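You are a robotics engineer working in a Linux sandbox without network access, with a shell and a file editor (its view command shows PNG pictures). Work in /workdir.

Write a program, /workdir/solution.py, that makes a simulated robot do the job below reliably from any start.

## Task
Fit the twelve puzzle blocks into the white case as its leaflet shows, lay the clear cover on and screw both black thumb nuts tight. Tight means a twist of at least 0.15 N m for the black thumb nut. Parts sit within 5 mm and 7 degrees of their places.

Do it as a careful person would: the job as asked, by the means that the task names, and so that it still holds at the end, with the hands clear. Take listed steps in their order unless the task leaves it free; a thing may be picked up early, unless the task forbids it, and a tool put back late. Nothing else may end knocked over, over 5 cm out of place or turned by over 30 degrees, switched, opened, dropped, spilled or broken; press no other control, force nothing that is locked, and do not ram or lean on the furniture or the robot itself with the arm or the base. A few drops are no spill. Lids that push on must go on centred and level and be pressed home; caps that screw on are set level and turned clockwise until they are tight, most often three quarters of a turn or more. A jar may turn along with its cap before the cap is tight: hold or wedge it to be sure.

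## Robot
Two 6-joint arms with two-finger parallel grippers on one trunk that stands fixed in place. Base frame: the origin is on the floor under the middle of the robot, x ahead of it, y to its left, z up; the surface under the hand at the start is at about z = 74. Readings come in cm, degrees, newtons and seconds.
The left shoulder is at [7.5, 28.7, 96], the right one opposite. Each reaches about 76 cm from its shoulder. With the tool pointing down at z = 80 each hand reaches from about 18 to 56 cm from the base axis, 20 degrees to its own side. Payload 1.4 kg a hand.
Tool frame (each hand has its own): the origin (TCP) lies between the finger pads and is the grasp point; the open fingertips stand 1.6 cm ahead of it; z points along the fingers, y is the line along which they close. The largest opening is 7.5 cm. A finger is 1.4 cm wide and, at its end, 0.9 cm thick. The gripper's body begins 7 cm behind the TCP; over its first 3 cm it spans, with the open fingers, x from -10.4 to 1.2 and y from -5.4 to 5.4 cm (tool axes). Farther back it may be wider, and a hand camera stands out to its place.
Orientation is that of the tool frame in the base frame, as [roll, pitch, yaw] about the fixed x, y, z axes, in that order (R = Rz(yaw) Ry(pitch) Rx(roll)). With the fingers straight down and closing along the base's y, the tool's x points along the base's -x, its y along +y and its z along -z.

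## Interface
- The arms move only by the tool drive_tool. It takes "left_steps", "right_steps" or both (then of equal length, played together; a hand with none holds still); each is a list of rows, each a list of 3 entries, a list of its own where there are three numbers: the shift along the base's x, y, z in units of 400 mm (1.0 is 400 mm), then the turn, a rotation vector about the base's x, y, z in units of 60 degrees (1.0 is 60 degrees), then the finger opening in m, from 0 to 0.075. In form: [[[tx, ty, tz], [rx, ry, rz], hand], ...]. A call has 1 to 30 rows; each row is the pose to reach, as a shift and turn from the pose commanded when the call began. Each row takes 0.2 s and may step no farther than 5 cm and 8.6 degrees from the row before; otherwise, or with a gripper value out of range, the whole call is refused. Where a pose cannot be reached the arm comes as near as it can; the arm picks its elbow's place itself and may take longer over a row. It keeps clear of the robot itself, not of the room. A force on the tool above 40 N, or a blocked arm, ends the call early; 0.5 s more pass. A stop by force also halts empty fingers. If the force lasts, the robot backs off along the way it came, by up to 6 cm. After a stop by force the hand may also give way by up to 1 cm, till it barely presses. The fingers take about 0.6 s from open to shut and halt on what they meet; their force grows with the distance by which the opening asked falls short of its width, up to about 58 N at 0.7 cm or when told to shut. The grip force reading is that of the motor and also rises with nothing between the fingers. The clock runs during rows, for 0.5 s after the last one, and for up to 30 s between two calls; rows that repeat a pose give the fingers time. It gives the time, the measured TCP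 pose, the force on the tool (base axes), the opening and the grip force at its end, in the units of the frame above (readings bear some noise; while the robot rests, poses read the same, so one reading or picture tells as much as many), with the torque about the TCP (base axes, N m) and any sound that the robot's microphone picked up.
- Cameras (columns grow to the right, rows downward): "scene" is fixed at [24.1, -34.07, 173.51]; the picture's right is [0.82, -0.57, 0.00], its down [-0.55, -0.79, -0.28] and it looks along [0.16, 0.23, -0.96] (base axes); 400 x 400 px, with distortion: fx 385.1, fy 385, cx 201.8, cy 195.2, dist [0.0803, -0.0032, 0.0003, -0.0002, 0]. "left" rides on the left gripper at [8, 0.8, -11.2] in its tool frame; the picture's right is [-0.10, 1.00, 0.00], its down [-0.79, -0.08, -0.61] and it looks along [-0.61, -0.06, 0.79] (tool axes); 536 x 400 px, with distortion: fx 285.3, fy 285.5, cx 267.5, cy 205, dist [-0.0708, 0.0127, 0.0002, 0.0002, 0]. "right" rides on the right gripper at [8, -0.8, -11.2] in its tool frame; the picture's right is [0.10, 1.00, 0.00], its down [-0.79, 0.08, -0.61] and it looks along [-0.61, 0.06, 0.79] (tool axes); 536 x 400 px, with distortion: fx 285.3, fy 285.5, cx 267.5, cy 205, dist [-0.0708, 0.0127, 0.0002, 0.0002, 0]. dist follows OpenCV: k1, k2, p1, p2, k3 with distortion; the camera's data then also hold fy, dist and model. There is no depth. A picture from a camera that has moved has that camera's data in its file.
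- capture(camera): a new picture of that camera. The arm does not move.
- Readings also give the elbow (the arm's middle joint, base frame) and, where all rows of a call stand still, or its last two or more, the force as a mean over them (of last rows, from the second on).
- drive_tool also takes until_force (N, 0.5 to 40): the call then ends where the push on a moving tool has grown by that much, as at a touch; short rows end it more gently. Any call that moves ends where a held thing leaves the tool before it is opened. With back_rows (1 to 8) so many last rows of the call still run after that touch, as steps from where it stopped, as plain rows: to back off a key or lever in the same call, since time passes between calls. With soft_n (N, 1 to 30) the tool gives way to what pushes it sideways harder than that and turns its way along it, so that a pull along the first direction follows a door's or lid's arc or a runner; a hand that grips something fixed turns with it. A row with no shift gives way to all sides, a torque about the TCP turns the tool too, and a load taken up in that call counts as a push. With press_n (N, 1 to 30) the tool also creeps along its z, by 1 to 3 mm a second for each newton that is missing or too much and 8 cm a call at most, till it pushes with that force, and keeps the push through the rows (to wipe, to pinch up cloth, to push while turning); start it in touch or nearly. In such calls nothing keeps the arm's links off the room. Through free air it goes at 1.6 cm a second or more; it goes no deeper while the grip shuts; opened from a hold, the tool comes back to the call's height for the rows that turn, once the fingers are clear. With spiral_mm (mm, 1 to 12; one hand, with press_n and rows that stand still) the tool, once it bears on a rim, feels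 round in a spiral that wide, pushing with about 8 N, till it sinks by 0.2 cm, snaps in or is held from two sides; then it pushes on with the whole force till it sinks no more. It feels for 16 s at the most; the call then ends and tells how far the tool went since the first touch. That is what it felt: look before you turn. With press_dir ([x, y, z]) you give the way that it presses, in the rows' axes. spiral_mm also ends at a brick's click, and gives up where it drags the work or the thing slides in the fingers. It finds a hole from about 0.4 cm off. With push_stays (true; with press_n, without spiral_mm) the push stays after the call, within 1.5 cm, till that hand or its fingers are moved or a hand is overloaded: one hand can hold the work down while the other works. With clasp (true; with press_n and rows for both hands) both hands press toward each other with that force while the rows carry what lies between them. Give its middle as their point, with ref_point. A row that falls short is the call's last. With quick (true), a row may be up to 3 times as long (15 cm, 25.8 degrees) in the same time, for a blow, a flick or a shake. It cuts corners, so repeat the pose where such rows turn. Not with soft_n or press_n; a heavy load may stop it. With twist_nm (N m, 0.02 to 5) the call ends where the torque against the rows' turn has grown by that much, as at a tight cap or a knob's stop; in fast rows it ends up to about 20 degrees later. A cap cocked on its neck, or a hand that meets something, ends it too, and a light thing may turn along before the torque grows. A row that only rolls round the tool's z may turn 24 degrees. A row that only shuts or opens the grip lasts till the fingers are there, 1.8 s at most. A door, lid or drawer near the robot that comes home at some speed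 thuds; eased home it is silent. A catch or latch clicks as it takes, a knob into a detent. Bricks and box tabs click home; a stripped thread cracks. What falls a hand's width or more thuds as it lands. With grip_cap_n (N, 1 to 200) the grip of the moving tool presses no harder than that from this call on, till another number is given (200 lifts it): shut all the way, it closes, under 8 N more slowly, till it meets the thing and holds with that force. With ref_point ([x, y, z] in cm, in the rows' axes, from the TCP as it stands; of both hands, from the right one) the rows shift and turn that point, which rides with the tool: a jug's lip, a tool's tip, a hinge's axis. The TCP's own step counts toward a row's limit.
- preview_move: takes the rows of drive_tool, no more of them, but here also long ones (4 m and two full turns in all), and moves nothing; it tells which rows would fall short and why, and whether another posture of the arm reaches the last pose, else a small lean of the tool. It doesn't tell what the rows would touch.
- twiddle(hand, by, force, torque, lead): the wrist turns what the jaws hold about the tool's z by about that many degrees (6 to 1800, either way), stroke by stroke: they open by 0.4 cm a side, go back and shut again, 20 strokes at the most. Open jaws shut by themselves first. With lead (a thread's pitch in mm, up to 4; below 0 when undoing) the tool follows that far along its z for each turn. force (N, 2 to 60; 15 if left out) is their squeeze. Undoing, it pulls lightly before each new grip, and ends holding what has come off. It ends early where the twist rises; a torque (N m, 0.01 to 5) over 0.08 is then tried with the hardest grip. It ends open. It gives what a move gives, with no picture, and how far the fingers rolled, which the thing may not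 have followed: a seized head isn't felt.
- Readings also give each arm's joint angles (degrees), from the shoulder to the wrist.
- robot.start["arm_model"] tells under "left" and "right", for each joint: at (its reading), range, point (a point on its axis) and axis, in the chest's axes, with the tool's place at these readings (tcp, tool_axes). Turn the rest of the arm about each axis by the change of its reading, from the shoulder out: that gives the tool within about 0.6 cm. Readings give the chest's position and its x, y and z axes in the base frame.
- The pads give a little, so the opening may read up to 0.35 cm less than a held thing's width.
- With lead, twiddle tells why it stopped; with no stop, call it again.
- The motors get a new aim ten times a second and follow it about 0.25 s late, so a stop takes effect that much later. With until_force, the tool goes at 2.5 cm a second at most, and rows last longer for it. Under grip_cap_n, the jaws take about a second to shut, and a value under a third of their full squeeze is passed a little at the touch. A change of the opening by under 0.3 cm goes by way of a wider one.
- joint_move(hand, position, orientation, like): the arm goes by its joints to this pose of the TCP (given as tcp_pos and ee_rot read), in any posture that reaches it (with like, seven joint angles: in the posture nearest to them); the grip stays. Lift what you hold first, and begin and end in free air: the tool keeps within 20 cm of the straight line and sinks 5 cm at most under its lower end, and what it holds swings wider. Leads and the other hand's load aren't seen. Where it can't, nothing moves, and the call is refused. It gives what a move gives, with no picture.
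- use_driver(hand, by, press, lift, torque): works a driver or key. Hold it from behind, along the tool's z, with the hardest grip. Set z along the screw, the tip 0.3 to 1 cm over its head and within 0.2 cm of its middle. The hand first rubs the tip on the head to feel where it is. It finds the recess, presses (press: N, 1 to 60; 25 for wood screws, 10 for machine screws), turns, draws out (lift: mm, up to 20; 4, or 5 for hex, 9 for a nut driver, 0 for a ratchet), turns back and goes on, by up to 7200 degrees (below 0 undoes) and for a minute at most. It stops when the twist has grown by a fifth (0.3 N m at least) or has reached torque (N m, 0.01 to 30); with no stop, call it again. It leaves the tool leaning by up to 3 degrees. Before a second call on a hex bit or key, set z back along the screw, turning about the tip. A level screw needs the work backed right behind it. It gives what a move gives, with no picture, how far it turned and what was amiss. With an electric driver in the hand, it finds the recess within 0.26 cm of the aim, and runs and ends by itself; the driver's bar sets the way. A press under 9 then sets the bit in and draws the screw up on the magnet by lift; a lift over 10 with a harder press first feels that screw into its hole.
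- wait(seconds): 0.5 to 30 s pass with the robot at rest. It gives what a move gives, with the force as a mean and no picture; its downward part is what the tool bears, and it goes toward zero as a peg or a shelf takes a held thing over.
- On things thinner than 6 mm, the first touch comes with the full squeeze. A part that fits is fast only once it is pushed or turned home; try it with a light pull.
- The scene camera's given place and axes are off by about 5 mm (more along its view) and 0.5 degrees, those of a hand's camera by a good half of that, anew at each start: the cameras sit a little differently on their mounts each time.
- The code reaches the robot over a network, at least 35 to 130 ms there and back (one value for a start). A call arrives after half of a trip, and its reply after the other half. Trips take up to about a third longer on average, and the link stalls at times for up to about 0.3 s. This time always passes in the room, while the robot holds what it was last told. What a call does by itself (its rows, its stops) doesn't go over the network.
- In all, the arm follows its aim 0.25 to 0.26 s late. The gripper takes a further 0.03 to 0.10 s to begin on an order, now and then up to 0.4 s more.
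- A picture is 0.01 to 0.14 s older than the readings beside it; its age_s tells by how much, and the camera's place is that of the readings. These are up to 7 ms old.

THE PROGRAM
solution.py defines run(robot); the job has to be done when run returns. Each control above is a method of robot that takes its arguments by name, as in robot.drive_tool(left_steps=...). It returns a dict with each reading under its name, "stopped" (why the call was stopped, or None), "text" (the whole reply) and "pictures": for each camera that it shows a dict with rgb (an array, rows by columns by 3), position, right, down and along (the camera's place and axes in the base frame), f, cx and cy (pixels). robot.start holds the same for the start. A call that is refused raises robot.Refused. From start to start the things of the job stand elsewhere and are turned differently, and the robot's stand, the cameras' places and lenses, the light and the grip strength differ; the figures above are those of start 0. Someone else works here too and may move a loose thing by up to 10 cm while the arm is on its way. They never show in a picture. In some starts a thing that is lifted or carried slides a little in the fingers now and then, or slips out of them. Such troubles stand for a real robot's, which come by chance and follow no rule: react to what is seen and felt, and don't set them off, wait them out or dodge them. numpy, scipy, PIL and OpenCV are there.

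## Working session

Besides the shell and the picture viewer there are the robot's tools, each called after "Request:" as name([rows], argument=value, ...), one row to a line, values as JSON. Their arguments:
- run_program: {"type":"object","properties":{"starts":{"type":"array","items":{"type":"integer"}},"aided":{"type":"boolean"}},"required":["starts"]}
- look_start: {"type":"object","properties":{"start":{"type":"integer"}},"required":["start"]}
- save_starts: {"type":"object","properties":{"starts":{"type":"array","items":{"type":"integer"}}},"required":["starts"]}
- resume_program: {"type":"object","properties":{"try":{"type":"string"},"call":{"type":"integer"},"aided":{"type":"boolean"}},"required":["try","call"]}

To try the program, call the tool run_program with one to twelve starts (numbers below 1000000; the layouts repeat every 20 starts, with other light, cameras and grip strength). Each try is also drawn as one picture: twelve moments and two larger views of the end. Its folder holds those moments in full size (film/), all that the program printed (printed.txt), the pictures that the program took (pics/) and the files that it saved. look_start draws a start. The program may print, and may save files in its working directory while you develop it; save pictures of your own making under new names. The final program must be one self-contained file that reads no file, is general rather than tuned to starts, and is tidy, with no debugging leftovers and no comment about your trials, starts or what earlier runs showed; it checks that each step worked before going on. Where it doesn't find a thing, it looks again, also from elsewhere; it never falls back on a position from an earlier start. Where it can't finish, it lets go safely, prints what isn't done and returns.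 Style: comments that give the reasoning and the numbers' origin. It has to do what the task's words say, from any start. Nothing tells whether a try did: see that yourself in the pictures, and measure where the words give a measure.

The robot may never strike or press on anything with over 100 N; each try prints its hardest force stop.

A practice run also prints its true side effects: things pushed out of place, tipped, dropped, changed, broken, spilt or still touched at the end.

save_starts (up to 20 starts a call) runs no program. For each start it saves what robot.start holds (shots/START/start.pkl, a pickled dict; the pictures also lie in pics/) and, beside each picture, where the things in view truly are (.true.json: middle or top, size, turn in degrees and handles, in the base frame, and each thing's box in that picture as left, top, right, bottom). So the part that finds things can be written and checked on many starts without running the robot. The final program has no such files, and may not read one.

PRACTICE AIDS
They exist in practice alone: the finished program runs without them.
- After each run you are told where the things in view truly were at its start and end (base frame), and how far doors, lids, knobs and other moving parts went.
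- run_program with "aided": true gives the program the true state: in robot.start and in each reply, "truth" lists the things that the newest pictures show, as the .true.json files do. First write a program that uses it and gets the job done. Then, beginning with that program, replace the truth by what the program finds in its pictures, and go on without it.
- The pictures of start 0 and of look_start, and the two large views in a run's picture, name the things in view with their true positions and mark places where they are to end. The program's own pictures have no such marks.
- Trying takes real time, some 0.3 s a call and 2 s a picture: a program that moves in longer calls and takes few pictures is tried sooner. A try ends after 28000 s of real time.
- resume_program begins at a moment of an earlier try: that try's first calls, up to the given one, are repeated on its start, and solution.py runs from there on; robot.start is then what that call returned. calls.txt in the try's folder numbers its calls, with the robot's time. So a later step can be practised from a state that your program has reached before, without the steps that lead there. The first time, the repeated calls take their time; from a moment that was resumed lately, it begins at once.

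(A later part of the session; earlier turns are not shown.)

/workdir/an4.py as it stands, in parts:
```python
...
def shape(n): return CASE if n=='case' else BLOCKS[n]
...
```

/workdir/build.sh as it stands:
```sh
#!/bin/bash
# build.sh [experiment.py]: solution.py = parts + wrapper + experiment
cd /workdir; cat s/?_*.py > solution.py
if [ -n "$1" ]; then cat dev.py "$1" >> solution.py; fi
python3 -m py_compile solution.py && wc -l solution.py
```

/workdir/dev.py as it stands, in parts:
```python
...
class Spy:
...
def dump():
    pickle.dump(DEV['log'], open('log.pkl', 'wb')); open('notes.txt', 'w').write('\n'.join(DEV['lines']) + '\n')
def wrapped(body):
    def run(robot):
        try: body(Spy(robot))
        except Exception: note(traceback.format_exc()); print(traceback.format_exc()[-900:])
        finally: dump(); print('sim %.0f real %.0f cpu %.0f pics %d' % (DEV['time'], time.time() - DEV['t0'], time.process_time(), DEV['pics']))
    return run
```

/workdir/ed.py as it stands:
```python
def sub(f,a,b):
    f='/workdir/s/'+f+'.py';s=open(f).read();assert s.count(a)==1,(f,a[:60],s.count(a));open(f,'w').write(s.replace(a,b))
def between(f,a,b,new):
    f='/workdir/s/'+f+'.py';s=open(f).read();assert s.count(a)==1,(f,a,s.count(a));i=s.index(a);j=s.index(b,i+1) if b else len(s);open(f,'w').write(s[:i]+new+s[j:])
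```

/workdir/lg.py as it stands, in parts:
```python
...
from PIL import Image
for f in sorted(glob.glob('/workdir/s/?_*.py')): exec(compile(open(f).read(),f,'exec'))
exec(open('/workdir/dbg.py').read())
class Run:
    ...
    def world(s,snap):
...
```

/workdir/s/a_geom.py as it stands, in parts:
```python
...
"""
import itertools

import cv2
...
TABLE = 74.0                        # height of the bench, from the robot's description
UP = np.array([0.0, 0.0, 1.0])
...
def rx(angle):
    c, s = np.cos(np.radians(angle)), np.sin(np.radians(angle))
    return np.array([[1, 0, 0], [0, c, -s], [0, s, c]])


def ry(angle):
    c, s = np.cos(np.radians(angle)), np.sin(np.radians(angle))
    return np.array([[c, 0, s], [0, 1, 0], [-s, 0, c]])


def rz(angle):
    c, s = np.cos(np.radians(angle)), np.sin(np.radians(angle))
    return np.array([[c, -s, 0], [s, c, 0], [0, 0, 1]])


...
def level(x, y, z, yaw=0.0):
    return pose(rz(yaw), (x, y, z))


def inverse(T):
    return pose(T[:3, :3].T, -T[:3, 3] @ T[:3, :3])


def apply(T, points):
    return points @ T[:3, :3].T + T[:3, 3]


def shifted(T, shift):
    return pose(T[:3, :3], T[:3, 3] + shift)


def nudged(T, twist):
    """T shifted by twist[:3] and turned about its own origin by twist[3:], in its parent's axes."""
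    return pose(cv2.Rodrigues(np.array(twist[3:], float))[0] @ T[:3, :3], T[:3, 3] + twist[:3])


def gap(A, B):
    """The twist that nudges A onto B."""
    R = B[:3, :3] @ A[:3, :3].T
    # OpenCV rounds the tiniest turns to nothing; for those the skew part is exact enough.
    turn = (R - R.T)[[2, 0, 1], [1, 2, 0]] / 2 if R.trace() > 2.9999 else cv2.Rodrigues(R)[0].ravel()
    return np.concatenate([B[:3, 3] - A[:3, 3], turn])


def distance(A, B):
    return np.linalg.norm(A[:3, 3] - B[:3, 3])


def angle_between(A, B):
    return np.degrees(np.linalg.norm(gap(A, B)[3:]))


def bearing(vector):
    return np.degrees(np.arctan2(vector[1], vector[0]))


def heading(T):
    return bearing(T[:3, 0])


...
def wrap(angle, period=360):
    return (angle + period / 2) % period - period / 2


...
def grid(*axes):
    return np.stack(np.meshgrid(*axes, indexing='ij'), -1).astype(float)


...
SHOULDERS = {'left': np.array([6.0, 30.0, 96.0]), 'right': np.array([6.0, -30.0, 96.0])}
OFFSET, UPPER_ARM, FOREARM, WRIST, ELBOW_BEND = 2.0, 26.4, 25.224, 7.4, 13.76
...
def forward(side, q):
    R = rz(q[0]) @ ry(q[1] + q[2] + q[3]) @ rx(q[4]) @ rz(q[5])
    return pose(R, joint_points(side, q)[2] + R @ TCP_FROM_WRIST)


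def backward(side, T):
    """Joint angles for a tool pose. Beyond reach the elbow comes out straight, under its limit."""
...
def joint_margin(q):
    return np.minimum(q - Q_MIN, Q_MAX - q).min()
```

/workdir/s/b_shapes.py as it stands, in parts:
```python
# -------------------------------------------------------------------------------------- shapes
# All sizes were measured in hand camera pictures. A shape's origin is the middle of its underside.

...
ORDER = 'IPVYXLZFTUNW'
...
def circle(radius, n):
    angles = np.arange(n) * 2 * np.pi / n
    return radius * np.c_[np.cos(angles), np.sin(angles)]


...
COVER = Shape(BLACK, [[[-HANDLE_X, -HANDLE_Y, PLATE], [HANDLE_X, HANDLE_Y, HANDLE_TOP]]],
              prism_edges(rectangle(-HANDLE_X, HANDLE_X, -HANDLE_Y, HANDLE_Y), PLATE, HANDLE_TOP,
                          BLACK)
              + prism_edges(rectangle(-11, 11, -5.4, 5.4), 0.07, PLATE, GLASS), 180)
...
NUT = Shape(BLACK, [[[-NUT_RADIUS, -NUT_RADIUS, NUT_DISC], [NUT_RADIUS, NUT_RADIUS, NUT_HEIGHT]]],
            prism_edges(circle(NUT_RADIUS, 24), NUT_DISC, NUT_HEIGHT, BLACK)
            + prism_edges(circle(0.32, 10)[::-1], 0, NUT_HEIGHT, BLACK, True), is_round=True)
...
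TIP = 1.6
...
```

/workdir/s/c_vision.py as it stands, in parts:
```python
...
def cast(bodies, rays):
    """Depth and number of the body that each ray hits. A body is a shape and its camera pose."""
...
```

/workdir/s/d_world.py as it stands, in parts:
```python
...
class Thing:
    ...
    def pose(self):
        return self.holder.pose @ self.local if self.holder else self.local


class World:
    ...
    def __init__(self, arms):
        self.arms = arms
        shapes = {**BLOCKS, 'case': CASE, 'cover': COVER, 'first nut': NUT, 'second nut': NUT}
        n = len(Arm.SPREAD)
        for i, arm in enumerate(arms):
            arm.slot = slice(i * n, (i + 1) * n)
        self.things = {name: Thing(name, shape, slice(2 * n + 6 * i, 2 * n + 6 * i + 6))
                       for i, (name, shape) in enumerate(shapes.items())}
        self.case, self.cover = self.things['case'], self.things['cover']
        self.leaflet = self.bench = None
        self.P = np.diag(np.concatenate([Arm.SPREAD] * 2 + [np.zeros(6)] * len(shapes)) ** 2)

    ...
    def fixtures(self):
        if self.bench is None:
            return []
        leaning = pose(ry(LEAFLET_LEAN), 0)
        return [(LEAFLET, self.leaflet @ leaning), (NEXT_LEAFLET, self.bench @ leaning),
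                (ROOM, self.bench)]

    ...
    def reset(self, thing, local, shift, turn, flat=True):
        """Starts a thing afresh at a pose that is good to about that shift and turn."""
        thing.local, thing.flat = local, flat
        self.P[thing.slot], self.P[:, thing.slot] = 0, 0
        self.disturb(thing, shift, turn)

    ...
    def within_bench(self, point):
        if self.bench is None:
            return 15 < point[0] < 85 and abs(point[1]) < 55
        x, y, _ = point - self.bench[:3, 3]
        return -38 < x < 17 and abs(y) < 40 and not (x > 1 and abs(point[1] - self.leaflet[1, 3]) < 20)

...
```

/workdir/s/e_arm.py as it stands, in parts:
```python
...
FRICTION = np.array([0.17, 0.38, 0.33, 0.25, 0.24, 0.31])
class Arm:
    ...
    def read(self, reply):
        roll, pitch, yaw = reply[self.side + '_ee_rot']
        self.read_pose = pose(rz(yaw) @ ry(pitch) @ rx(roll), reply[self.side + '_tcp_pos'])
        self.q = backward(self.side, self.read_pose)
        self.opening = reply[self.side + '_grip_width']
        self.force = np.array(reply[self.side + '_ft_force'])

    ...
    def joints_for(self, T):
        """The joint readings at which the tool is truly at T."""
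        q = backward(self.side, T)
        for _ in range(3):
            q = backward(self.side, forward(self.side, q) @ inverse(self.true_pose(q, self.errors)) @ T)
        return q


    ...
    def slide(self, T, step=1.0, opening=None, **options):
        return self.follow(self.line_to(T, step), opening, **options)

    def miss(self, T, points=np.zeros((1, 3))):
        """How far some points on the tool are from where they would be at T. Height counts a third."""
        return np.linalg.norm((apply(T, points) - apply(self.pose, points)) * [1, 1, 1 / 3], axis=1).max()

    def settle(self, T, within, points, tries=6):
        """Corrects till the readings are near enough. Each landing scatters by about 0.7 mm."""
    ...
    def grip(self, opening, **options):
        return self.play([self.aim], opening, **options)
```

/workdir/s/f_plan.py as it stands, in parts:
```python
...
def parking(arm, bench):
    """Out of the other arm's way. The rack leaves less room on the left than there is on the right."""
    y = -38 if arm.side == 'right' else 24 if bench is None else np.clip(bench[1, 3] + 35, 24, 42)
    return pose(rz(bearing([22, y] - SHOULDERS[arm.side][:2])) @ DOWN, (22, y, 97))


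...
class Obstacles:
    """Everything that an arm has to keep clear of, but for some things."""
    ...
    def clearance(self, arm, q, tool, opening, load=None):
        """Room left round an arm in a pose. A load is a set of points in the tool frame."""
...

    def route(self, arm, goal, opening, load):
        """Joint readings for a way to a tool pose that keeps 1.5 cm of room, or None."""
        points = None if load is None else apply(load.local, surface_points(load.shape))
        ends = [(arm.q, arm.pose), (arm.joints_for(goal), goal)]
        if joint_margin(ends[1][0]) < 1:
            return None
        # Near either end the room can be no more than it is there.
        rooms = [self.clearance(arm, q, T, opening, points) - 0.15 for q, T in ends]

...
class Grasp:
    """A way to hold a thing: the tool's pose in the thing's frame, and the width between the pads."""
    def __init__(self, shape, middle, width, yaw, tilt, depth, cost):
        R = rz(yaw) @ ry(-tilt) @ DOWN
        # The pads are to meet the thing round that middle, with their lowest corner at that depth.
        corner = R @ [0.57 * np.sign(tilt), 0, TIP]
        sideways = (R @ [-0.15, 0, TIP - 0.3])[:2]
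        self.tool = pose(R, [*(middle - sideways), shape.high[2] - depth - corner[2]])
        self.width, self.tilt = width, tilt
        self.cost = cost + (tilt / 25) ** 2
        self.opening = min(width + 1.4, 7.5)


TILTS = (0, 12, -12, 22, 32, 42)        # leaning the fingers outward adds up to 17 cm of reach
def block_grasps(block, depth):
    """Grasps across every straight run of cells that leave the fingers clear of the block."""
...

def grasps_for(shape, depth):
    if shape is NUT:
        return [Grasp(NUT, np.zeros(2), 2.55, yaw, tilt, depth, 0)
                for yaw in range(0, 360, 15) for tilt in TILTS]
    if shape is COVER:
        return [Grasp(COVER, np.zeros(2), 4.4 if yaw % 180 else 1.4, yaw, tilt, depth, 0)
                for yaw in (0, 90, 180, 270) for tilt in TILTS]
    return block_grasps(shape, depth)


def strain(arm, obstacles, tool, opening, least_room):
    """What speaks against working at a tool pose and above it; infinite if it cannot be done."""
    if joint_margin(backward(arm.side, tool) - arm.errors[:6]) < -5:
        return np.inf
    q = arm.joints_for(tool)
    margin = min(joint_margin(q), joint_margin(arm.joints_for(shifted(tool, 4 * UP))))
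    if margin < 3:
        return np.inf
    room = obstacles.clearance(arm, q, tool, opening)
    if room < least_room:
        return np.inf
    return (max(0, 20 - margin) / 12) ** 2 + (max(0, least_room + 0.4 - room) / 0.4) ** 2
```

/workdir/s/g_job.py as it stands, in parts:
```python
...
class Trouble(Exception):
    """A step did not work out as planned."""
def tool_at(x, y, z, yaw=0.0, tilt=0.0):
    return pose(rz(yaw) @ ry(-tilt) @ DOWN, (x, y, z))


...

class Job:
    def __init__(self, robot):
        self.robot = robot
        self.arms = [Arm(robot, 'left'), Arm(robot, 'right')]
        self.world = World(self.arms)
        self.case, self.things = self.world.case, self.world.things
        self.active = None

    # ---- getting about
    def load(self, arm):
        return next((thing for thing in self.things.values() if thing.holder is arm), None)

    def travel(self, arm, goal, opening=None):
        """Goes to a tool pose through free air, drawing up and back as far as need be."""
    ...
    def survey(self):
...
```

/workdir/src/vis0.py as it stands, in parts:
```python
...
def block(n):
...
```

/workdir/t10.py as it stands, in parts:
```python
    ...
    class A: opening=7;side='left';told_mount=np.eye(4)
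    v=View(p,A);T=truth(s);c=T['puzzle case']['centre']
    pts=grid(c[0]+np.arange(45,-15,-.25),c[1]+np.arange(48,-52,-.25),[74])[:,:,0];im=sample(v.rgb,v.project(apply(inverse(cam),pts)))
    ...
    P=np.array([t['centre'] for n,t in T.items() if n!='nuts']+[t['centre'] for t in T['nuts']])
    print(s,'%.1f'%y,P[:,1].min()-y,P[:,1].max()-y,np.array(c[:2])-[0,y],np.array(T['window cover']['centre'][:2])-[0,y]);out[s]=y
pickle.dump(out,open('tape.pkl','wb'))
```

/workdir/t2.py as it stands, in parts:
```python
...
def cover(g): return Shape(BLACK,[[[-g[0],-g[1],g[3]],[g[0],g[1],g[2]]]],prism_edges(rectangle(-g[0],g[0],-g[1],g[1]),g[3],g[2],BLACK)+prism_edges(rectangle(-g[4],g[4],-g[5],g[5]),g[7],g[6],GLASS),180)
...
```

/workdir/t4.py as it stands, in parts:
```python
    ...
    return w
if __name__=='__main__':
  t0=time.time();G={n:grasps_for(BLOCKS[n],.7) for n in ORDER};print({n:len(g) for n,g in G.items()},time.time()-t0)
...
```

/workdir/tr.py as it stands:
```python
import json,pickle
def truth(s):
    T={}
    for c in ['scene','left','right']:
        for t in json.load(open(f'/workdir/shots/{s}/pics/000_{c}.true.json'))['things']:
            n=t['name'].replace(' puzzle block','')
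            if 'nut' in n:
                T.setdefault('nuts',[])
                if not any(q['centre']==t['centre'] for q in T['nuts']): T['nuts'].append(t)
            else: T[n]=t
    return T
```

```bash
cd /workdir; python3 - <<'EOF'
from ed import *
between('f_plan','def strain(',None,'''def strain(arm, tool):
    """What speaks against working at a tool pose and above it; infinite if it is out of reach."""
    if joint_margin(backward(arm.side, tool) - arm.errors[:6]) < -3:
        return np.inf
    margin = min(joint_margin(arm.joints_for(shifted(tool, up * UP))) for up in (0, 4.5))
    return (max(0, 20 - margin) / 12) ** 2 if margin > 3 else np.inf


class Planner:
    """Chooses the arm and the grasp for a thing, and a stop on the bench if one grasp will not do."""

    def __init__(self, world, thing):
        self.world, self.thing = world, thing
        self.obstacles = {arm: Obstacles(world, arm, [thing]) for arm in world.arms}

    def on_bench(self, arm, grasp, T):
        """Cost of taking or leaving the thing at a pose."""
        tool = T @ grasp.tool
        cost = strain(arm, tool)
        if cost < np.inf:
            room = self.obstacles[arm].clearance(arm, arm.joints_for(tool), tool, grasp.opening)
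            cost += (max(0, 0.7 - room) / 0.4) ** 2 if room > 0.2 else np.inf
        return cost

    def in_case(self, arm, grasp, T):
        """Cost of leaving the thing at a pose. The less it has to drop, the better."""
        tool = T @ grasp.tool
        cost = strain(arm, tool)
        if cost < np.inf:
            height = self.obstacles[arm].lowest(arm, tool, grasp.release)
            cost += 1.5 * height ** 2 if height < 1.25 else np.inf
        return cost

    def stops(self):
        """Free poses on the front half of the bench, within easy reach."""
        rim = np.c_[circle(self.thing.shape.radius / 2, 6), np.ones(6)]
        obstacles = self.obstacles[self.world.arms[0]]
        for spot in apply(self.world.bench, grid(np.arange(-28, -6, 3), np.arange(-29, 30, 3), [0])
                          .reshape(-1, 3)):
            if obstacles.room(spot + rim, self.thing.shape.radius / 2) > 1:
                for yaw in range(0, self.thing.shape.period, 30):
                    yield level(*spot, yaw)

    def next_move(self, goals):
        """(arm, grasp, goal in the case or None, stop on the bench or None), or None."""
        holds = list(itertools.product(self.world.arms, grasps_for(self.thing.shape)))
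        case = self.world.case.local
        picks = {hold: hold[1].cost + self.on_bench(*hold, self.thing.local) for hold in holds}
        ends = {hold: min(((self.in_case(*hold, case @ goal), i) for i, goal in enumerate(goals)))
                for hold in holds}
        hold = min(holds, key=lambda hold: picks[hold] + ends[hold][0])
        least, move = picks[hold] + ends[hold][0], (*hold, goals[ends[hold][1]], None)
        first = few_best(picks)
        second = few_best({hold: hold[1].cost + ends[hold][0] for hold in holds})
        # The first leg needs no precision, so its cost counts for less.
        floor = 1.5 + 0.5 * min(first.values(), default=np.inf)
        if floor + min(second.values(), default=np.inf) < least:
            for T in self.stops():
                onward = min((cost + self.on_bench(*hold, T) for hold, cost in second.items()), default=np.inf)
                # Failing all else, any stop near the case is a step forward.
                onward = min(onward, 50 + distance(T, case))
                for hold, cost in first.items():
                    cost = 1.5 + 0.5 * cost + onward + distance(T, self.thing.local) / 100
                    if cost < least:
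                        cost += 0.5 * self.on_bench(*hold, T)
                        if cost < least:
                            least, move = cost, (*hold, None, T)
        return move if least < np.inf else None


def few_best(costs):
    """The cheapest hold of each arm, heading and tilt; the twelve best of those."""
    best = {}
    for hold in sorted(costs, key=costs.get):
        if costs[hold] < np.inf:
            best.setdefault((hold[0], hold[1].yaw, hold[1].tilt), hold)
    return {hold: costs[hold] for hold in list(best.values())[:12]}


''')
sub('f_plan','''    def route(self''','''    def lowest(self, arm, tool, opening):
        """How far above a tool pose the fingers have to stay, to open without touching anything."""
        q = arm.joints_for(tool)
        height = 0
        while height < 3:
            lack = 0.08 - self.clearance(arm, q, shifted(tool, height * UP), opening)
            if lack < 0.005:
                break
            height += max(lack, 0.05)
        return height

    def route(self''')
sub('f_plan','''        self.width, self.tilt = width, tilt
''','''        self.width, self.yaw, self.tilt = width, yaw, tilt
''')
sub('f_plan','''        self.opening = min(width + 1.4, 7.5)
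''','''        self.opening, self.release = min(width + 1.4, 7.5), width + 0.5
''')
between('f_plan','def grasps_for','def strain','''@functools.cache
def grasps_for(shape):
    if shape is NUT:
        return [Grasp(NUT, np.zeros(2), 2.55, yaw, tilt, 0.9, 0)
                for yaw in range(0, 360, 15) for tilt in TILTS]
    if shape is COVER:
        return [Grasp(COVER, np.zeros(2), 4.4 if yaw % 180 else 1.4, yaw, tilt, 1.4, 0)
                for yaw in (0, 90, 180, 270) for tilt in TILTS]
    return block_grasps(shape, 0.7)


''')
sub('a_geom','import itertools\n','import functools\nimport itertools\n')
s=open('s/g_job.py').read()
s+='''
    def sweep(self, thing):
        """Looks over the bench, from where the thing was last, till it is found."""
        spots = [spot for spot in apply(self.world.bench, grid((7, -8, -24), (29, -29, 14, -14, 0), [0])
                                        .reshape(-1, 3)) if self.world.within_bench(spot)]
        if thing.local is not None:
            spots = [thing.local[:3, 3]] + sorted(spots, key=lambda spot: np.linalg.norm(spot - thing.local[:3, 3]))
        for spot in spots:
            if thing.sure:
                return
            self.look_at(spot)
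        if not thing.sure:
            raise Trouble('the %s was not found' % thing.name)

    def look_at(self, spot):
        """Takes a picture that has a spot of the bench just clear of the shut fingers."""
        leaflet = self.world.fixtures()[0]
        for arm in sorted(self.arms, key=lambda arm: np.linalg.norm(spot - SHOULDERS[arm.side])):
            obstacles = Obstacles(self.world, arm)
            azimuth = bearing(spot - SHOULDERS[arm.side])
            for away, turn, tilt in itertools.product((27, 36), (0, 25, -25, 50, -50), (5, 18, 30)):
                R = tool_at(0, 0, 0, azimuth + turn, tilt)[:3, :3]
                eye = spot - away * R @ ry(-20) @ UP
                tool = pose(R, eye - R @ arm.mount[:3, 3])
                hidden = cast([(leaflet[0], shifted(leaflet[1], -eye))], (spot - eye)[None])[0][0] < 1
                if not hidden and strain(arm, tool) < 1.5 \\
                        and obstacles.clearance(arm, arm.joints_for(tool), tool, 0) > 1.9:
                    self.travel(arm, tool, 0.3)
                    return self.look(arm)
        return None

    # ---- moving things

    def pick(self, arm, thing, grasp):
        def above(height):
            return shifted(thing.local @ grasp.tool, height * UP)

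        planned = thing.local
        self.travel(arm, above(4.5), grasp.opening)
        for height in 1.4, 0:
            self.look(arm)
            if not thing.sure or distance(thing.local, planned) > 1.5:
                raise Trouble('the %s is not where it was' % thing.name)
            if not height:
                arm.settle(above(1.4), 0.12, FINGERTIPS, 3)
            arm.slide(above(height), 0.5)
        arm.settle(above(0), 0.1, FINGERTIPS, 3)
        lying = inverse(arm.pose) @ thing.local
        arm.grip(0, grip_cap_n=GRIP)
        if abs(arm.opening - grasp.width + 0.15) > 0.45:
            raise Trouble('the %s was not gripped' % thing.name)
        # The pads centre the thing between them and square it up.
        local = inverse(grasp.tool)
        local[[0, 2], 3] = lying[[0, 2], 3]
        thing.holder, thing.in_case = arm, False
        self.world.reset(thing, local, 0.08, 1, flat=False)
        arm.slide(shifted(arm.pose, 2.5 * UP), 0.7)

    def let_go(self, arm, thing, grasp, resting):
        arm.grip(grasp.release)
        thing.holder = None
        self.world.reset(thing, resting, 0.2, 2)
        arm.slide(shifted(arm.pose, 3.5 * UP), 0.7)

    def set_down(self, arm, thing, grasp, spot):
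        def above(height):
            return shifted(spot @ inverse(thing.local), height * UP)

        self.travel(arm, above(2))
        self.look(arm)
        arm.slide(above(0.03), 0.5)
        arm.settle(above(0.03), 0.06, FINGERTIPS, 2)
        self.let_go(arm, thing, grasp, level(*thing.pose[:2, 3], TABLE, heading(thing.pose)))
        self.look(arm)

    def insert(self, arm, block, grasp, goal):
        def above(height):
            return shifted(self.case.local @ goal @ inverse(block.local), height * UP)

        self.travel(arm, above(3.8))
        self.look(arm)
        arm.slide(above(2.2), 0.5)
        self.look(arm)
        outline = apply(block.local, np.c_[block.shape.outline, np.zeros(len(block.shape.outline))])
        lowest = Obstacles(self.world, arm).lowest(arm, above(0), grasp.release)
        for height in np.linspace(2.1, lowest, 5):
            arm.slide(above(height), 0.2)
            ok = arm.settle(above(height), 0.05, outline, 4)
            note('h %.2f' % height, ok, 'err mm', 10 * (arm.pose - above(height))[:3, 3], 'miss %.2f' % (10 * arm.miss(above(height), outline)), 'F', arm.force)
        self.look(arm)
        note('in hand', block.name, (inverse(self.case.local @ goal) @ block.pose)[:3, 3] * 10, np.degrees(gap(self.case.local @ goal, block.pose)[3:]))
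        self.let_go(arm, block, grasp, self.case.local @ goal)
        self.world.reset(block, block.local, 0.2, 3, flat=False)
        block.in_case = True
        self.look(arm)
        note('PLACED', block.name, block.sure, (inverse(self.case.local @ goal) @ block.pose)[:3, 3] * 10, np.degrees(gap(self.case.local @ goal, block.pose)[3:]))

    def fit_block(self, block):
        goals = [block.shape.home @ level(0, 0, 0, yaw) for yaw in range(0, 360, block.shape.period)]
        while not block.in_case:
            if not block.sure:
                self.sweep(block)
            move = Planner(self.world, block).next_move(goals)
            if move is None:
                raise Trouble('the %s is out of reach' % block.name)
            arm, grasp, goal, stop = move
            note('MOVE', block.name, arm.side, 'w %.1f yaw %d tilt %d' % (grasp.width, grasp.yaw, grasp.tilt), None if stop is None else stop[:2, 3])
            self.pick(arm, block, grasp)
            note('gripped %.2f' % arm.opening)
            if stop is None:
                self.insert(arm, block, grasp, goal)
            else:
                self.set_down(arm, block, grasp, stop)

'''
s=s.replace("class Job:","FINGERTIPS = np.array([[0, -1.5, TIP], [0, 1.5, TIP]])\nGRIP = 25\n\n\nclass Job:")
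open('s/g_job.py','w').write(s)
EOF
cat > mock.py <<'EOF'
"""Kinematic stand-in for the robot and the vision: only to check the logic."""
import sys,pickle,glob,time,traceback
for f in sorted(glob.glob('/workdir/s/?_*.py')): exec(compile(open(f).read(),f,'exec'))
from tr import truth
np.set_printoptions(precision=2,suppress=True,linewidth=200)
NAMES=dict(straight='I',squat='P',branched='Y',corner='V',elbow='L',cross='X',forked='F',zigzag='Z',arch='U',hammer='T',stair='W',stepped='N')
NOTES=[]
def note(*a): NOTES.append(' '.join(map(str,a)))
BENCH_AT=pickle.load(open('bench.pkl','rb'))
class Mock:
    class Refused(Exception): pass
    def __init__(s,n):
        s.start=pickle.load(open(f'shots/{n}/start.pkl','rb'));s.o={k:v for k,v in s.start.items() if k!='pictures'};s.cmd={};s.q={};s.t=0;s.pics=0;s.n=n
        for side in 'left','right':
            r,p,y=s.o[side+'_ee_rot'];s.cmd[side]=pose(rz(y)@ry(p)@rx(r),s.o[side+'_tcp_pos']);s.q[side]=backward(side,s.cmd[side])
    def capture(s,camera): s.pics+=1;return dict(pictures=s.start['pictures'])
    def drive_tool(s,**k):
        side='left' if 'left_steps' in k else 'right';T0=last=s.cmd[side];rows=k[side+'_steps'];assert len(rows)<=30
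        for a,b,g in rows:
            T=nudged(T0,np.r_[np.array(a)*40,np.radians(np.array(b)*60)]);assert distance(T,last)<=5 and angle_between(T,last)<=8.6 and 0<=g<=.075;last=T
            q=backward(side,T)
            if joint_margin(q)<-1: note('LIMIT',q)
            s.q[side]=np.clip(s.q[side],q-FRICTION,q+FRICTION)
        s.cmd[side]=T;T=forward(side,s.q[side]);s.t+=.55+.2*len(rows)
        from scipy.spatial.transform import Rotation
        s.o[side+'_ee_rot']=Rotation.from_matrix(T[:3,:3]).as_euler('xyz',degrees=True);s.o[side+'_tcp_pos']=T[:3,3]
        s.o[side+'_grip_width']=g*100 if g>0 else s.width;return dict(s.o,stopped=None,text='')
def make(n):
    r=Mock(n);job=Job(r);w=job.world;T=truth(n)
    f=lambda t,y=None:level(*t['centre'][:2],74,t['yaw'] if y is None else -90+wrap(t['yaw']+90,180))
    for m,k in NAMES.items(): w.things[k].local=f(T[m])
    w.case.local=f(T['puzzle case'],1);w.cover.local=f(T['window cover'],1)
    for m,t in zip(('first nut','second nut'),T['nuts']): w.things[m].local=f(t)
    for t in w.things.values(): t.sure=True
    x,y,yb=BENCH_AT[n];w.leaflet,w.bench=level(x,y,74),level(x,yb,74)
    for a in job.arms: a.slide(parking(a,w.bench),3)
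    def look(arm): r.pics+=1
    job.look=look;pick=job.pick
    def p(arm,thing,grasp): r.width=grasp.width-.15;pick(arm,thing,grasp)
    job.pick=p
    return r,job
if __name__=='__main__':
  for n in map(int,sys.argv[1:]):
    r,job=make(n);t0=time.time();o='';NOTES.clear()
    for k in ORDER:
        try: job.fit_block(job.things[k])
        except Trouble as e:
            note('MOVE',k,'!!',str(e).replace(' ','_'));b=job.things[k];b.holder=None;b.local=job.case.local@b.shape.home
    print(n,'cpu %.0f sim %.0f pics %d'%(time.time()-t0,r.t,r.pics),' '.join((lambda w:w[1]+':'+(w[3] if w[2]=='!!' else w[2][0]+w[8]+('' if w[9]=='None' else 's')))(l.split()) for l in NOTES if l.startswith('MOVE')),[l for l in NOTES if 'LIMIT' in l][:1])
EOF
python3 - <<'EOF'
import pickle,sys
sys.path.insert(0,'/workdir')
from tr import truth
t=pickle.load(open('/workdir/tape.pkl','rb'));B={}
for s in range(20):
    T=truth(s);B[s]=(max(T['window cover']['centre'][0]+7.5,T['puzzle case']['centre'][0]+23),t[s]-1,t[s])
B.update({5:(63.5,-4,-4.2),6:(54.3,-11,-9.2),7:(58.7,-7,-4.3),8:(59.4,7.6,10.8),9:(54.4,-.5,.8),19:(64.3,-10.7,-8.9)})
pickle.dump(B,open('/workdir/bench.pkl','wb'))
EOF
export OMP_NUM_THREADS=1; timeout 500 python3 mock.py 0 1 2 3 4 5 6 7 8 9 & timeout 500 python3 mock.py 10 11 12 13 14 15 16 17 18 19; wait
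```

```text
(no output)
```

```bash
cd /workdir; export OMP_NUM_THREADS=1; cat > t11.py <<'EOF'
from mock import *
import mock,cProfile,pstats,signal
def h(*a): raise KeyboardInterrupt
signal.signal(signal.SIGALRM,h);signal.alarm(40)
r,job=make(int(sys.argv[1]))
def go():
    try:
        for k in ORDER: job.fit_block(job.things[k])
    except (KeyboardInterrupt,Trouble) as e: print(repr(e))
cProfile.run('go()','/tmp/p');print('\n'.join(l for l in NOTES if l.startswith('MOVE')));print(NOTES[-12:]);pstats.Stats('/tmp/p').sort_stats('cumtime').print_stats(16)
EOF
python3 t11.py 0 | cut -c1-700 | grep -v '^$'
```

```text
KeyboardInterrupt()
MOVE I left w 1.5 yaw 90 tilt 0 None
MOVE P left w 4.7 yaw 0 tilt 0 None
MOVE V right w 4.7 yaw 180 tilt 0 None
MOVE Y right w 1.5 yaw 90 tilt 22 None
MOVE X left w 1.5 yaw 0 tilt 42 None
['h 0.00 True err mm [ 0.  0. -0.] miss 0.00 F [ 0.1 -0.2  0.5]', 'in hand Y [-0.  0.  0.] [ 0. -0.  0.]', 'PLACED Y True [0. 0. 0.] [0. 0. 0.]', 'MOVE X left w 1.5 yaw 0 tilt 42 None', 'gripped 1.35', 'h 2.10 True err mm [ 0.18 -0.2   0.2 ] miss 0.29 F [ 0.1 -0.1  1.1]', 'h 1.58 True err mm [-0.  0. -0.] miss 0.00 F [ 0.1 -0.1  1.1]', 'h 1.05 True err mm [-0.  0. -0.] miss 0.00 F [ 0.1 -0.1  1.1]', 'h 0.52 True err mm [-0.  0. -0.] miss 0.00 F [ 0.1 -0.1  1.1]', 'h 0.00 True err mm [ 0.13 -0.14  0.13] miss 0.21 F [ 0.1 -0.1  1.1]', 'in hand X [ 0.13 -0.15  0.14] [-0.02 -0.02  0.  ]', 'PLACED X True [0. 0. 0.] [0. 0. 0.]']
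Mon Dec 21 08:44:30 2026    /tmp/p
         8875803 function calls (8812915 primitive calls) in 39.936 seconds
   Ordered by: cumulative time
   List reduced from 270 to 16 due to restriction <16>
   ncalls  tottime  percall  cumtime  percall filename:lineno(function)
        1    0.000    0.000   39.936   39.936 {built-in method builtins.exec}
        1    0.000    0.000   39.936   39.936 <string>:1(<module>)
        1    0.000    0.000   39.936   39.936 /workdir/t11.py:6(go)
        6    0.001    0.000   39.936    6.656 /workdir/s/g_job.py:175(fit_block)
        6    0.028    0.005   37.530    6.255 /workdir/s/f_plan.py:223(next_move)
73857/11191    0.083    0.000   35.278    0.003 {built-in method builtins.min}
     4880    0.033    0.000   23.853    0.005 /workdir/s/f_plan.py:228(<genexpr>)
     3004    0.027    0.000   23.820    0.008 /workdir/s/f_plan.py:204(in_case)
     8789    0.409    0.000   19.036    0.002 /workdir/s/f_plan.py:72(clearance)
     1261    0.089    0.000   17.977    0.014 /workdir/s/f_plan.py:82(lowest)
     8293    0.281    0.000   17.580    0.002 /workdir/s/e_arm.py:57(joints_for)
     8909    2.916    0.000   16.016    0.002 /workdir/s/f_plan.py:62(room)
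     7811    0.066    0.000   13.169    0.002 /workdir/s/f_plan.py:180(strain)
     4807    0.054    0.000   12.953    0.003 /workdir/s/f_plan.py:195(on_bench)
     8226    0.050    0.000   12.006    0.001 /workdir/s/f_plan.py:184(<genexpr>)
    60230    2.890    0.000   10.089    0.000 /workdir/s/b_shapes.py:75(distances)
```

```bash
cd /workdir; python3 - <<'EOF'
from ed import *
between('f_plan','def strain(',None,'''def strain(arm, tool):
    """What speaks against working at a tool pose and above it; infinite if it is out of reach."""
    margin = min(joint_margin(arm.joints_for(shifted(tool, up * UP))) for up in (0, 4.5))
    return (max(0, 20 - margin) / 12) ** 2 if margin > 3 else np.inf


def least_strain(arm, tool):
    """A quick guess at the strain that errs on the low side."""
    q = backward(arm.side, tool)
    margin = joint_margin(q - arm.errors[:6])
    return (max(0, 16 - margin) / 12) ** 2 if margin > 0 and q[2] > ELBOW_BEND + 1 else np.inf


def cheapest(options, guess, cost, limit=np.inf):
    """The least cost under a limit and its option, or (limit, None). Guesses must be low."""
    best = None
    for bound, option in sorted(((guess(*option), option) for option in options), key=lambda pair: pair[0]):
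        if bound >= limit:
            break
        found = cost(*option)
        if found < limit:
            limit, best = found, option
    return limit, best


class Planner:
    """Chooses the arm and the grasp for a thing, and a stop on the bench if one grasp will not do."""

    def __init__(self, world, thing):
        self.world, self.thing = world, thing
        self.obstacles = {arm: Obstacles(world, arm, [thing]) for arm in world.arms}
        self.holds = list(itertools.product(world.arms, grasps_for(thing.shape)))

    @staticmethod
    def guess(arm, grasp, T):
        return grasp.cost / 2 + least_strain(arm, T @ grasp.tool)

    def on_bench(self, arm, grasp, T):
        """Cost of taking or leaving the thing at a pose."""
        tool = T @ grasp.tool
        room = self.obstacles[arm].clearance(arm, backward(arm.side, tool), tool, grasp.opening)
        if room < 0.2:
            return np.inf
        return grasp.cost / 2 + strain(arm, tool) + (max(0, 0.7 - room) / 0.4) ** 2

    def in_case(self, arm, grasp, T):
        """Cost of leaving the thing at a pose. The less it has to drop, the better."""
        tool = T @ grasp.tool
        height = self.obstacles[arm].lowest(arm, tool, grasp.release)
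        if height > 1.25:
            return np.inf
        return grasp.cost / 2 + strain(arm, tool) + 1.5 * height ** 2

    def few_best(self, poses, cost):
        """(cost, arm, grasp) of the ten best holds that differ in arm, heading or tilt."""
        groups = {}
        for (arm, grasp), T in itertools.product(self.holds, poses):
            groups.setdefault((arm, grasp.yaw, grasp.tilt), []).append((arm, grasp, T))
        best = []
        for group in sorted(groups.values(), key=lambda group: group[0][1].tilt ** 2):
            found, option = cheapest(group, self.guess, cost, best[9][0] if len(best) > 9 else np.inf)
            if option:
                best = sorted(best + [(found, *option[:2])], key=lambda entry: entry[0])[:10]
        return best

    def stops(self):
        """Free poses on the front part of the bench."""
        shape, obstacles = self.thing.shape, self.obstacles[self.world.arms[0]]
        rim = np.c_[circle(shape.radius / 2, 6), np.ones(6)]
        spots = grid(np.arange(-28, -6, 3), np.arange(-28, 29, 3.5), [0]).reshape(-1, 3)
        return [level(*spot, yaw) for spot in apply(self.world.bench, spots)
                if obstacles.room(spot + rim, shape.radius / 2) > 0.8
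                for yaw in range(0, 1 if shape.is_round else shape.period, 30)]

    def next_move(self, goals):
        """(arm, grasp, where to, whether that is a goal), or None if the thing cannot be taken."""
        here = self.thing.local
        least, move = cheapest(
            [(*hold, goal) for hold in self.holds for goal in goals],
            lambda arm, grasp, T: self.guess(arm, grasp, here) + self.guess(arm, grasp, T),
            lambda arm, grasp, T: self.on_bench(arm, grasp, here) + self.in_case(arm, grasp, T))
        if least < 3.5:
            return *move, True
        first, second = self.few_best([here], self.on_bench), self.few_best(goals, self.in_case)

        def via(T, cost):
            legs = [cheapest(holds, lambda known, arm, grasp: known + self.guess(arm, grasp, T),
                             lambda known, arm, grasp: known + cost(arm, grasp, T))
                    for holds in (first, second)]
            # The first leg needs no precision, so it counts for less. Where no second leg is to
            # be had, a stop near the case is still a step forward.
            return (2 + 0.5 * legs[0][0] + min(legs[1][0], 50 + distance(T, goals[0]))
                    + distance(T, here) / 100), legs[0][1]

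        _, stop = cheapest([(T,) for T in self.stops()], lambda T: via(T, self.guess)[0],
                           lambda T: via(T, self.on_bench)[0] - 0.3, least)
        if stop:
            return *via(stop[0], self.on_bench)[1][1:], stop[0], False
        return move and (*move, True)


''')
sub('f_plan','''        q = arm.joints_for(tool)
        height = 0
''','''        q, height = backward(arm.side, tool), 0
''')
sub('f_plan','height += max(lack, 0.05)','height += max(lack, 0.1)')
sub('g_job','''            move = Planner(self.world, block).next_move(goals)''','''            move = Planner(self.world, block).next_move([self.case.local @ goal for goal in goals])''')
sub('g_job','''            arm, grasp, goal, stop = move
''','''            arm, grasp, target, final = move
            goal, stop = inverse(self.case.local) @ target, None if final else target
''')
EOF
export OMP_NUM_THREADS=1; timeout 500 python3 -u mock.py 0 1 2 3 4 5 6 7 8 9 & timeout 500 python3 -u mock.py 10 11 12 13 14 15 16 17 18 19; wait
```

```text
0 cpu 13 sim 362 pics 78 I:l0 P:l0 V:r0 Y:r22 X:l42 L:r32s L:r0 Z:l22 F:r0 T:l0 U:r0 N:r0 W:l0 []
10 cpu 13 sim 366 pics 74 I:l0 P:l0 V:r0 Y:r12 X:l12 L:r0 Z:l0 F:r0 T:l0 U:r0 N:r0 W:l-12 []
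1 cpu 13 sim 334 pics 72 I:l0 P:l0 V:r0 Y:r0 X:l12 X:no_free_way_for_the_left_arm L:r12 Z:l12 F:r0 T:l12 U:r-12 N:r0 W:l42s W:l0 []
11 cpu 17 sim 311 pics 66 I:the_I_is_out_of_reach P:l12 V:r0 Y:r12 X:l12 L:the_L_is_out_of_reach Z:l0 F:r0 T:l0 U:r0 N:r0s N:r0 W:l0 []
2 cpu 14 sim 390 pics 78 I:l12 P:l0 V:r0 Y:r0 X:l42 L:r42s L:r0 Z:l0 F:r0 T:l0 U:r-12 N:r0 W:l0 []
12 cpu 19 sim 377 pics 74 I:l32 I:no_free_way_for_the_left_arm P:l0 V:r0 Y:r12 X:l12 X:no_free_way_for_the_left_arm L:r12s L:r0 Z:l0 F:r0s F:r0 T:l0 U:r12 N:r12s N:r0 W:l0 []
3 cpu 15 sim 251 pics 56 I:l42 I:no_free_way_for_the_left_arm P:l0 V:l22 Y:r12 X:l12 L:the_L_is_out_of_reach Z:l0 F:r0 T:l0 T:no_free_way_for_the_left_arm U:r0 N:r0 W:l0 []
13 cpu 18 sim 351 pics 76 I:l12 P:l-12 V:r42s V:no_free_way_for_the_right_arm Y:r22 X:l12 L:r32s L:r12 Z:l0 F:r12 T:l12 U:r0s U:r0 N:r12 W:r12 []
4 cpu 20 sim 360 pics 76 I:the_I_is_out_of_reach P:l0s P:l12 V:r0 Y:r22 X:l12 L:r22 Z:l22 F:r0 T:l0 U:r-12 N:r0 W:l12s W:l0 []
14 cpu 10 sim 337 pics 68 I:l12 I:no_free_way_for_the_left_arm P:l0 V:r0 Y:r12 X:l12 L:r0 Z:l0 F:r22 T:l-12 U:r0 N:r0 W:l0 []
5 cpu 10 sim 311 pics 68 I:l12 P:r12 V:r0 Y:r0 X:l12 L:r-12 Z:r22 F:r0 T:l32 U:the_U_is_out_of_reach N:r12 W:l12 []
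15 cpu 19 sim 327 pics 68 I:the_I_is_out_of_reach P:l0 V:r0 Y:r12 X:l12 L:r32s L:r12 Z:l0 Z:no_free_way_for_the_left_arm F:r12s F:r12 T:l22 T:no_free_way_for_the_left_arm U:r0 N:r0s N:r0 W:l0 []
6 cpu 14 sim 297 pics 66 I:l0 P:l0 V:r22s V:r0 Y:r-12 X:l12 L:r0 Z:r0 F:r0 T:l0 T:no_free_way_for_the_left_arm U:r0 N:r0 W:the_W_is_out_of_reach []
16 cpu 10 sim 344 pics 68 I:l12 I:no_free_way_for_the_left_arm P:l0 V:r12 Y:r32 X:l12 L:r12 Z:l0 F:r0 T:l0 U:l0 N:r0 W:l0 []
7 cpu 12 sim 305 pics 64 I:l22 P:l0 V:r0 Y:r22 X:l12 L:r0 Z:l0 F:r0 T:l32s T:no_free_way_for_the_left_arm U:r0 N:r-12 W:l-12 W:no_free_way_for_the_left_arm []
17 cpu 8 sim 288 pics 64 I:l0 P:l0 V:r0 Y:the_Y_is_out_of_reach X:l32 X:no_free_way_for_the_left_arm L:r22 Z:l0 F:l12 T:l0 U:r0 N:r12 W:l12 []
8 cpu 12 sim 346 pics 68 I:the_I_is_out_of_reach P:l0 V:r0 Y:r22 X:l12 L:r12 Z:l0 F:r12 T:l-12 U:r0 N:r0 W:l0 []
18 cpu 15 sim 408 pics 86 I:l0 P:l0 V:r-12 Y:r32s Y:r0 X:l12 L:r22s L:r0 Z:l0 F:r0 T:l32s T:r12 U:r12 N:r12 W:l0 []
9 cpu 11 sim 351 pics 74 I:l0 P:l0 V:r-12 Y:r12 X:l12 L:r42 Z:l0 F:r-12 T:l0 U:r0 N:r0 W:l0 []
19 cpu 12 sim 322 pics 68 I:the_I_is_out_of_reach P:l12 V:r-12 Y:r12 X:l12 L:r0 Z:r22 F:r0 T:l0 U:r0 N:r0 W:r12 []
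```

```bash
cd /workdir; cp -r s s_bak2; cat > x/e2.py <<'EOF'
def body(robot):
    job = Job(robot); job.survey(); w = job.world
    for k in ORDER:
        job.fit_block(job.things[k]); dump()
run = wrapped(body)
EOF
./build.sh x/e2.py
```

```text
1628 solution.py
```

Request:
run_program(starts=[0,9,10], aided=true)

```text
start 0: the program ran to its end; ended at 519 s after 379 calls; force stops 0; side effects: none; picture: runs/008_start0/film.png
truly, at the start (base frame, cm): puzzle case middle [42.4, -3.0, 75.9], turned -90.0 degrees; straight puzzle block middle [34.3, 18.0, 74.9], turned -169.0 degrees; squat puzzle block middle [50.6, 23.9, 74.9], turned 44.0 degrees; branched puzzle block middle [60.0, -23.0, 74.9], turned -90.0 degrees; corner puzzle block middle [52.9, -25.6, 74.9], turned -140.0 degrees; elbow puzzle block middle [63.6, -32.2, 74.9], turned 55.0 degrees; cross puzzle block middle [67.7, 21.1, 74.9], turned -7.0 degrees; forked puzzle block middle [43.6, -26.0, 74.9], turned -97.0 degrees; zigzag puzzle block middle [57.5, 10.5, 74.9], turned 19.0 degrees; arch puzzle block middle [45.6, -36.4, 74.9], turned 175.0 degrees; hammer puzzle block middle [40.4, 16.0, 74.9], turned -91.0 degrees; stair puzzle block middle [36.2, 27.3, 74.9], turned 60.0 degrees; stepped puzzle block middle [36.7, -34.7, 74.9], turned 168.0 degrees; window cover middle [56.5, -6.0, 75.1], turned -90.0 degrees; black thumb nut middle [33.6, 10.8, 74.7], turned 175.0 degrees; black thumb nut middle [59.9, 19.2, 74.7], turned -135.0 degrees
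truly, at the end (base frame, cm): puzzle case middle [42.4, -2.8, 75.9], turned -90.0 degrees; straight puzzle block middle [43.0, 4.5, 75.4], turned -90.0 degrees; squat puzzle block middle [44.9, 2.2, 75.4], turned -90.0 degrees; branched puzzle block middle [45.7, -2.7, 75.4], turned -90.0 degrees; corner puzzle block middle [44.8, -8.4, 75.4], turned -90.0 degrees; elbow puzzle block middle [44.1, -5.9, 75.4], turned -90.0 degrees; cross puzzle block middle [43.1, -0.2, 76.4], turned -12.0 degrees; forked puzzle block middle [40.8, -3.4, 75.4], turned -95.0 degrees; zigzag puzzle block middle [41.7, -6.7, 75.4], turned 90.0 degrees; arch puzzle block middle [45.6, -36.4, 74.9], turned 175.0 degrees; hammer puzzle block middle [46.5, 14.5, 74.9], turned -93.0 degrees; stair puzzle block middle [36.2, 27.3, 74.9], turned 60.0 degrees; stepped puzzle block middle [36.7, -34.7, 74.9], turned 168.0 degrees; window cover middle [56.5, -6.0, 75.1], turned -90.0 degrees; black thumb nut middle [33.6, 10.8, 74.7], turned 175.0 degrees; black thumb nut middle [59.9, 19.2, 74.7], turned -135.0 degrees
Traceback (most recent call last):
  File "solution.py", line 1620, in run
    try: body(Spy(robot))
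         ~~~~^^^^^^^^^^^^
  File "solution.py", line 1627, in body
    job.fit_block(job.things[k]); dump()
    ~~~~~~~~~~~~~^^^^^^^^^^^^^^^
  File "solution.py", line 1563, in fit_block
    raise Trouble('the %s is out of reach' % block.name)
<run_path>.Trouble: the F is out of reach

sim 519 real 854 cpu 63 pics 66

start 9: the program ran to its end; ended at 332 s after 229 calls; force stops 0; side effects: none; picture: runs/008_start9/film.png
truly, at the start (base frame, cm): puzzle case middle [30.6, -0.4, 75.9], turned -94.0 degrees; straight puzzle block middle [44.2, 30.0, 74.9], turned 116.0 degrees; squat puzzle block middle [24.1, 26.4, 74.9], turned -78.0 degrees; branched puzzle block middle [50.6, -29.6, 74.9], turned -98.0 degrees; corner puzzle block middle [42.7, -29.9, 74.9], turned 1.0 degrees; elbow puzzle block middle [61.4, -30.3, 74.9], turned 169.0 degrees; cross puzzle block middle [40.0, 22.5, 74.9], turned 100.0 degrees; forked puzzle block middle [49.2, -19.3, 74.9], turned 46.0 degrees; zigzag puzzle block middle [31.3, 25.5, 74.9], turned 87.0 degrees; arch puzzle block middle [34.0, -28.3, 74.9], turned 163.0 degrees; hammer puzzle block middle [46.3, 14.7, 74.9], turned -76.0 degrees; stair puzzle block middle [23.6, 17.7, 74.9], turned 130.0 degrees; stepped puzzle block middle [34.8, -18.4, 74.9], turned -160.0 degrees; window cover middle [45.9, -1.9, 75.1], turned -87.0 degrees; black thumb nut middle [35.1, 17.0, 74.7], turned -94.0 degrees; black thumb nut middle [49.7, 22.4, 74.7], turned -9.0 degrees
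truly, at the end (base frame, cm): puzzle case middle [30.7, -0.5, 75.9], turned -95.0 degrees; straight puzzle block middle [32.0, 6.6, 75.4], turned 86.0 degrees; squat puzzle block middle [33.2, 4.1, 75.4], turned -93.0 degrees; branched puzzle block middle [33.9, -0.8, 75.4], turned -94.0 degrees; corner puzzle block middle [32.4, -6.3, 75.4], turned -95.0 degrees; elbow puzzle block middle [61.4, -30.3, 74.9], turned 169.0 degrees; cross puzzle block middle [31.5, 1.8, 76.6], turned 176.0 degrees; forked puzzle block middle [49.2, -19.3, 74.9], turned 46.0 degrees; zigzag puzzle block middle [31.3, 25.5, 74.9], turned 87.0 degrees; arch puzzle block middle [34.0, -28.3, 74.9], turned 163.0 degrees; hammer puzzle block middle [46.3, 14.7, 74.9], turned -76.0 degrees; stair puzzle block middle [23.6, 17.7, 74.9], turned 130.0 degrees; stepped puzzle block middle [34.8, -18.4, 74.9], turned -160.0 degrees; window cover middle [45.9, -1.9, 75.1], turned -87.0 degrees; black thumb nut middle [35.1, 17.0, 74.7], turned -94.0 degrees; black thumb nut middle [49.7, 22.4, 74.7], turned -9.0 degrees
Traceback (most recent call last):
  File "solution.py", line 1620, in run
    try: body(Spy(robot))
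         ~~~~^^^^^^^^^^^^
  File "solution.py", line 1627, in body
    job.fit_block(job.things[k]); dump()
    ~~~~~~~~~~~~~^^^^^^^^^^^^^^^
  File "solution.py", line 1567, in fit_block
    self.pick(arm, block, grasp)
    ~~~~~~~~~^^^^^^^^^^^^^^^^^^^
  File "solution.py", line 1497, in pick
    self.travel(arm, above(4.5), grasp.opening)
    ~~~~~~~~~~~^^^^^^^^^^^^^^^^^^^^^^^^^^^^^^^^
  File "solution.py", line 1423, in travel
    raise Trouble('no free way for the %s arm' % arm.side)
<run_path>.Trouble: no free way for the right arm

sim 332 real 527 cpu 49 pics 44

start 10: the program ran to its end; ended at 86 s after 32 calls; force stops 0; side effects: none; picture: runs/008_start10/film.png
truly, at the start (base frame, cm): puzzle case middle [35.2, 3.7, 75.9], turned -81.0 degrees; straight puzzle block middle [48.6, 29.7, 74.9], turned -5.0 degrees; squat puzzle block middle [31.4, 33.7, 74.9], turned 43.0 degrees; branched puzzle block middle [56.3, -22.2, 74.9], turned 117.0 degrees; corner puzzle block middle [38.1, -19.1, 74.9], turned -7.0 degrees; elbow puzzle block middle [47.7, -19.7, 74.9], turned 9.0 degrees; cross puzzle block middle [43.5, 28.5, 74.9], turned -90.0 degrees; forked puzzle block middle [30.1, -19.5, 74.9], turned 1.0 degrees; zigzag puzzle block middle [36.4, 23.5, 74.9], turned -17.0 degrees; arch puzzle block middle [47.1, -12.1, 74.9], turned -62.0 degrees; hammer puzzle block middle [55.1, 25.9, 74.9], turned 175.0 degrees; stair puzzle block middle [47.5, 20.4, 74.9], turned 146.0 degrees; stepped puzzle block middle [30.1, -29.3, 74.9], turned -80.0 degrees; window cover middle [51.5, 4.0, 75.1], turned -90.0 degrees; black thumb nut middle [43.7, 35.2, 74.7], turned 49.0 degrees; black thumb nut middle [66.2, 36.7, 74.7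], turned 7.0 degrees
truly, at the end (base frame, cm): puzzle case middle [35.2, 3.7, 75.9], turned -81.0 degrees; straight puzzle block middle [48.6, 29.7, 74.9], turned -5.0 degrees; squat puzzle block middle [31.4, 33.7, 74.9], turned 43.0 degrees; branched puzzle block middle [56.3, -22.2, 74.9], turned 117.0 degrees; corner puzzle block middle [38.1, -19.1, 74.9], turned -7.0 degrees; elbow puzzle block middle [47.7, -19.7, 74.9], turned 9.0 degrees; cross puzzle block middle [43.5, 28.5, 74.9], turned -90.0 degrees; forked puzzle block middle [30.1, -19.5, 74.9], turned 1.0 degrees; zigzag puzzle block middle [36.4, 23.5, 74.9], turned -17.0 degrees; arch puzzle block middle [47.1, -12.1, 74.9], turned -62.0 degrees; hammer puzzle block middle [55.1, 25.9, 74.9], turned 175.0 degrees; stair puzzle block middle [47.5, 20.4, 74.9], turned 146.0 degrees; stepped puzzle block middle [30.1, -29.3, 74.9], turned -80.0 degrees; window cover middle [51.5, 4.0, 75.1], turned -90.0 degrees; black thumb nut middle [43.7, 35.2, 74.7], turned 49.0 degrees; black thumb nut middle [66.2, 36.7, 74.7], turned 7.0 degrees
Traceback (most recent call last):
  File "solution.py", line 1620, in run
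    try: body(Spy(robot))
         ~~~~^^^^^^^^^^^^
  File "solution.py", line 1627, in body
    job.fit_block(job.things[k]); dump()
    ~~~~~~~~~~~~~^^^^^^^^^^^^^^^
  File "solution.py", line 1567, in fit_block
    self.pick(arm, block, grasp)
    ~~~~~~~~~^^^^^^^^^^^^^^^^^^^
  File "solution.py", line 1501, in pick
    raise Trouble('the %s is not where it was' % thing.name)
<run_path>.Trouble: the I is not where it was

sim 86 real 145 cpu 43 pics 15
```

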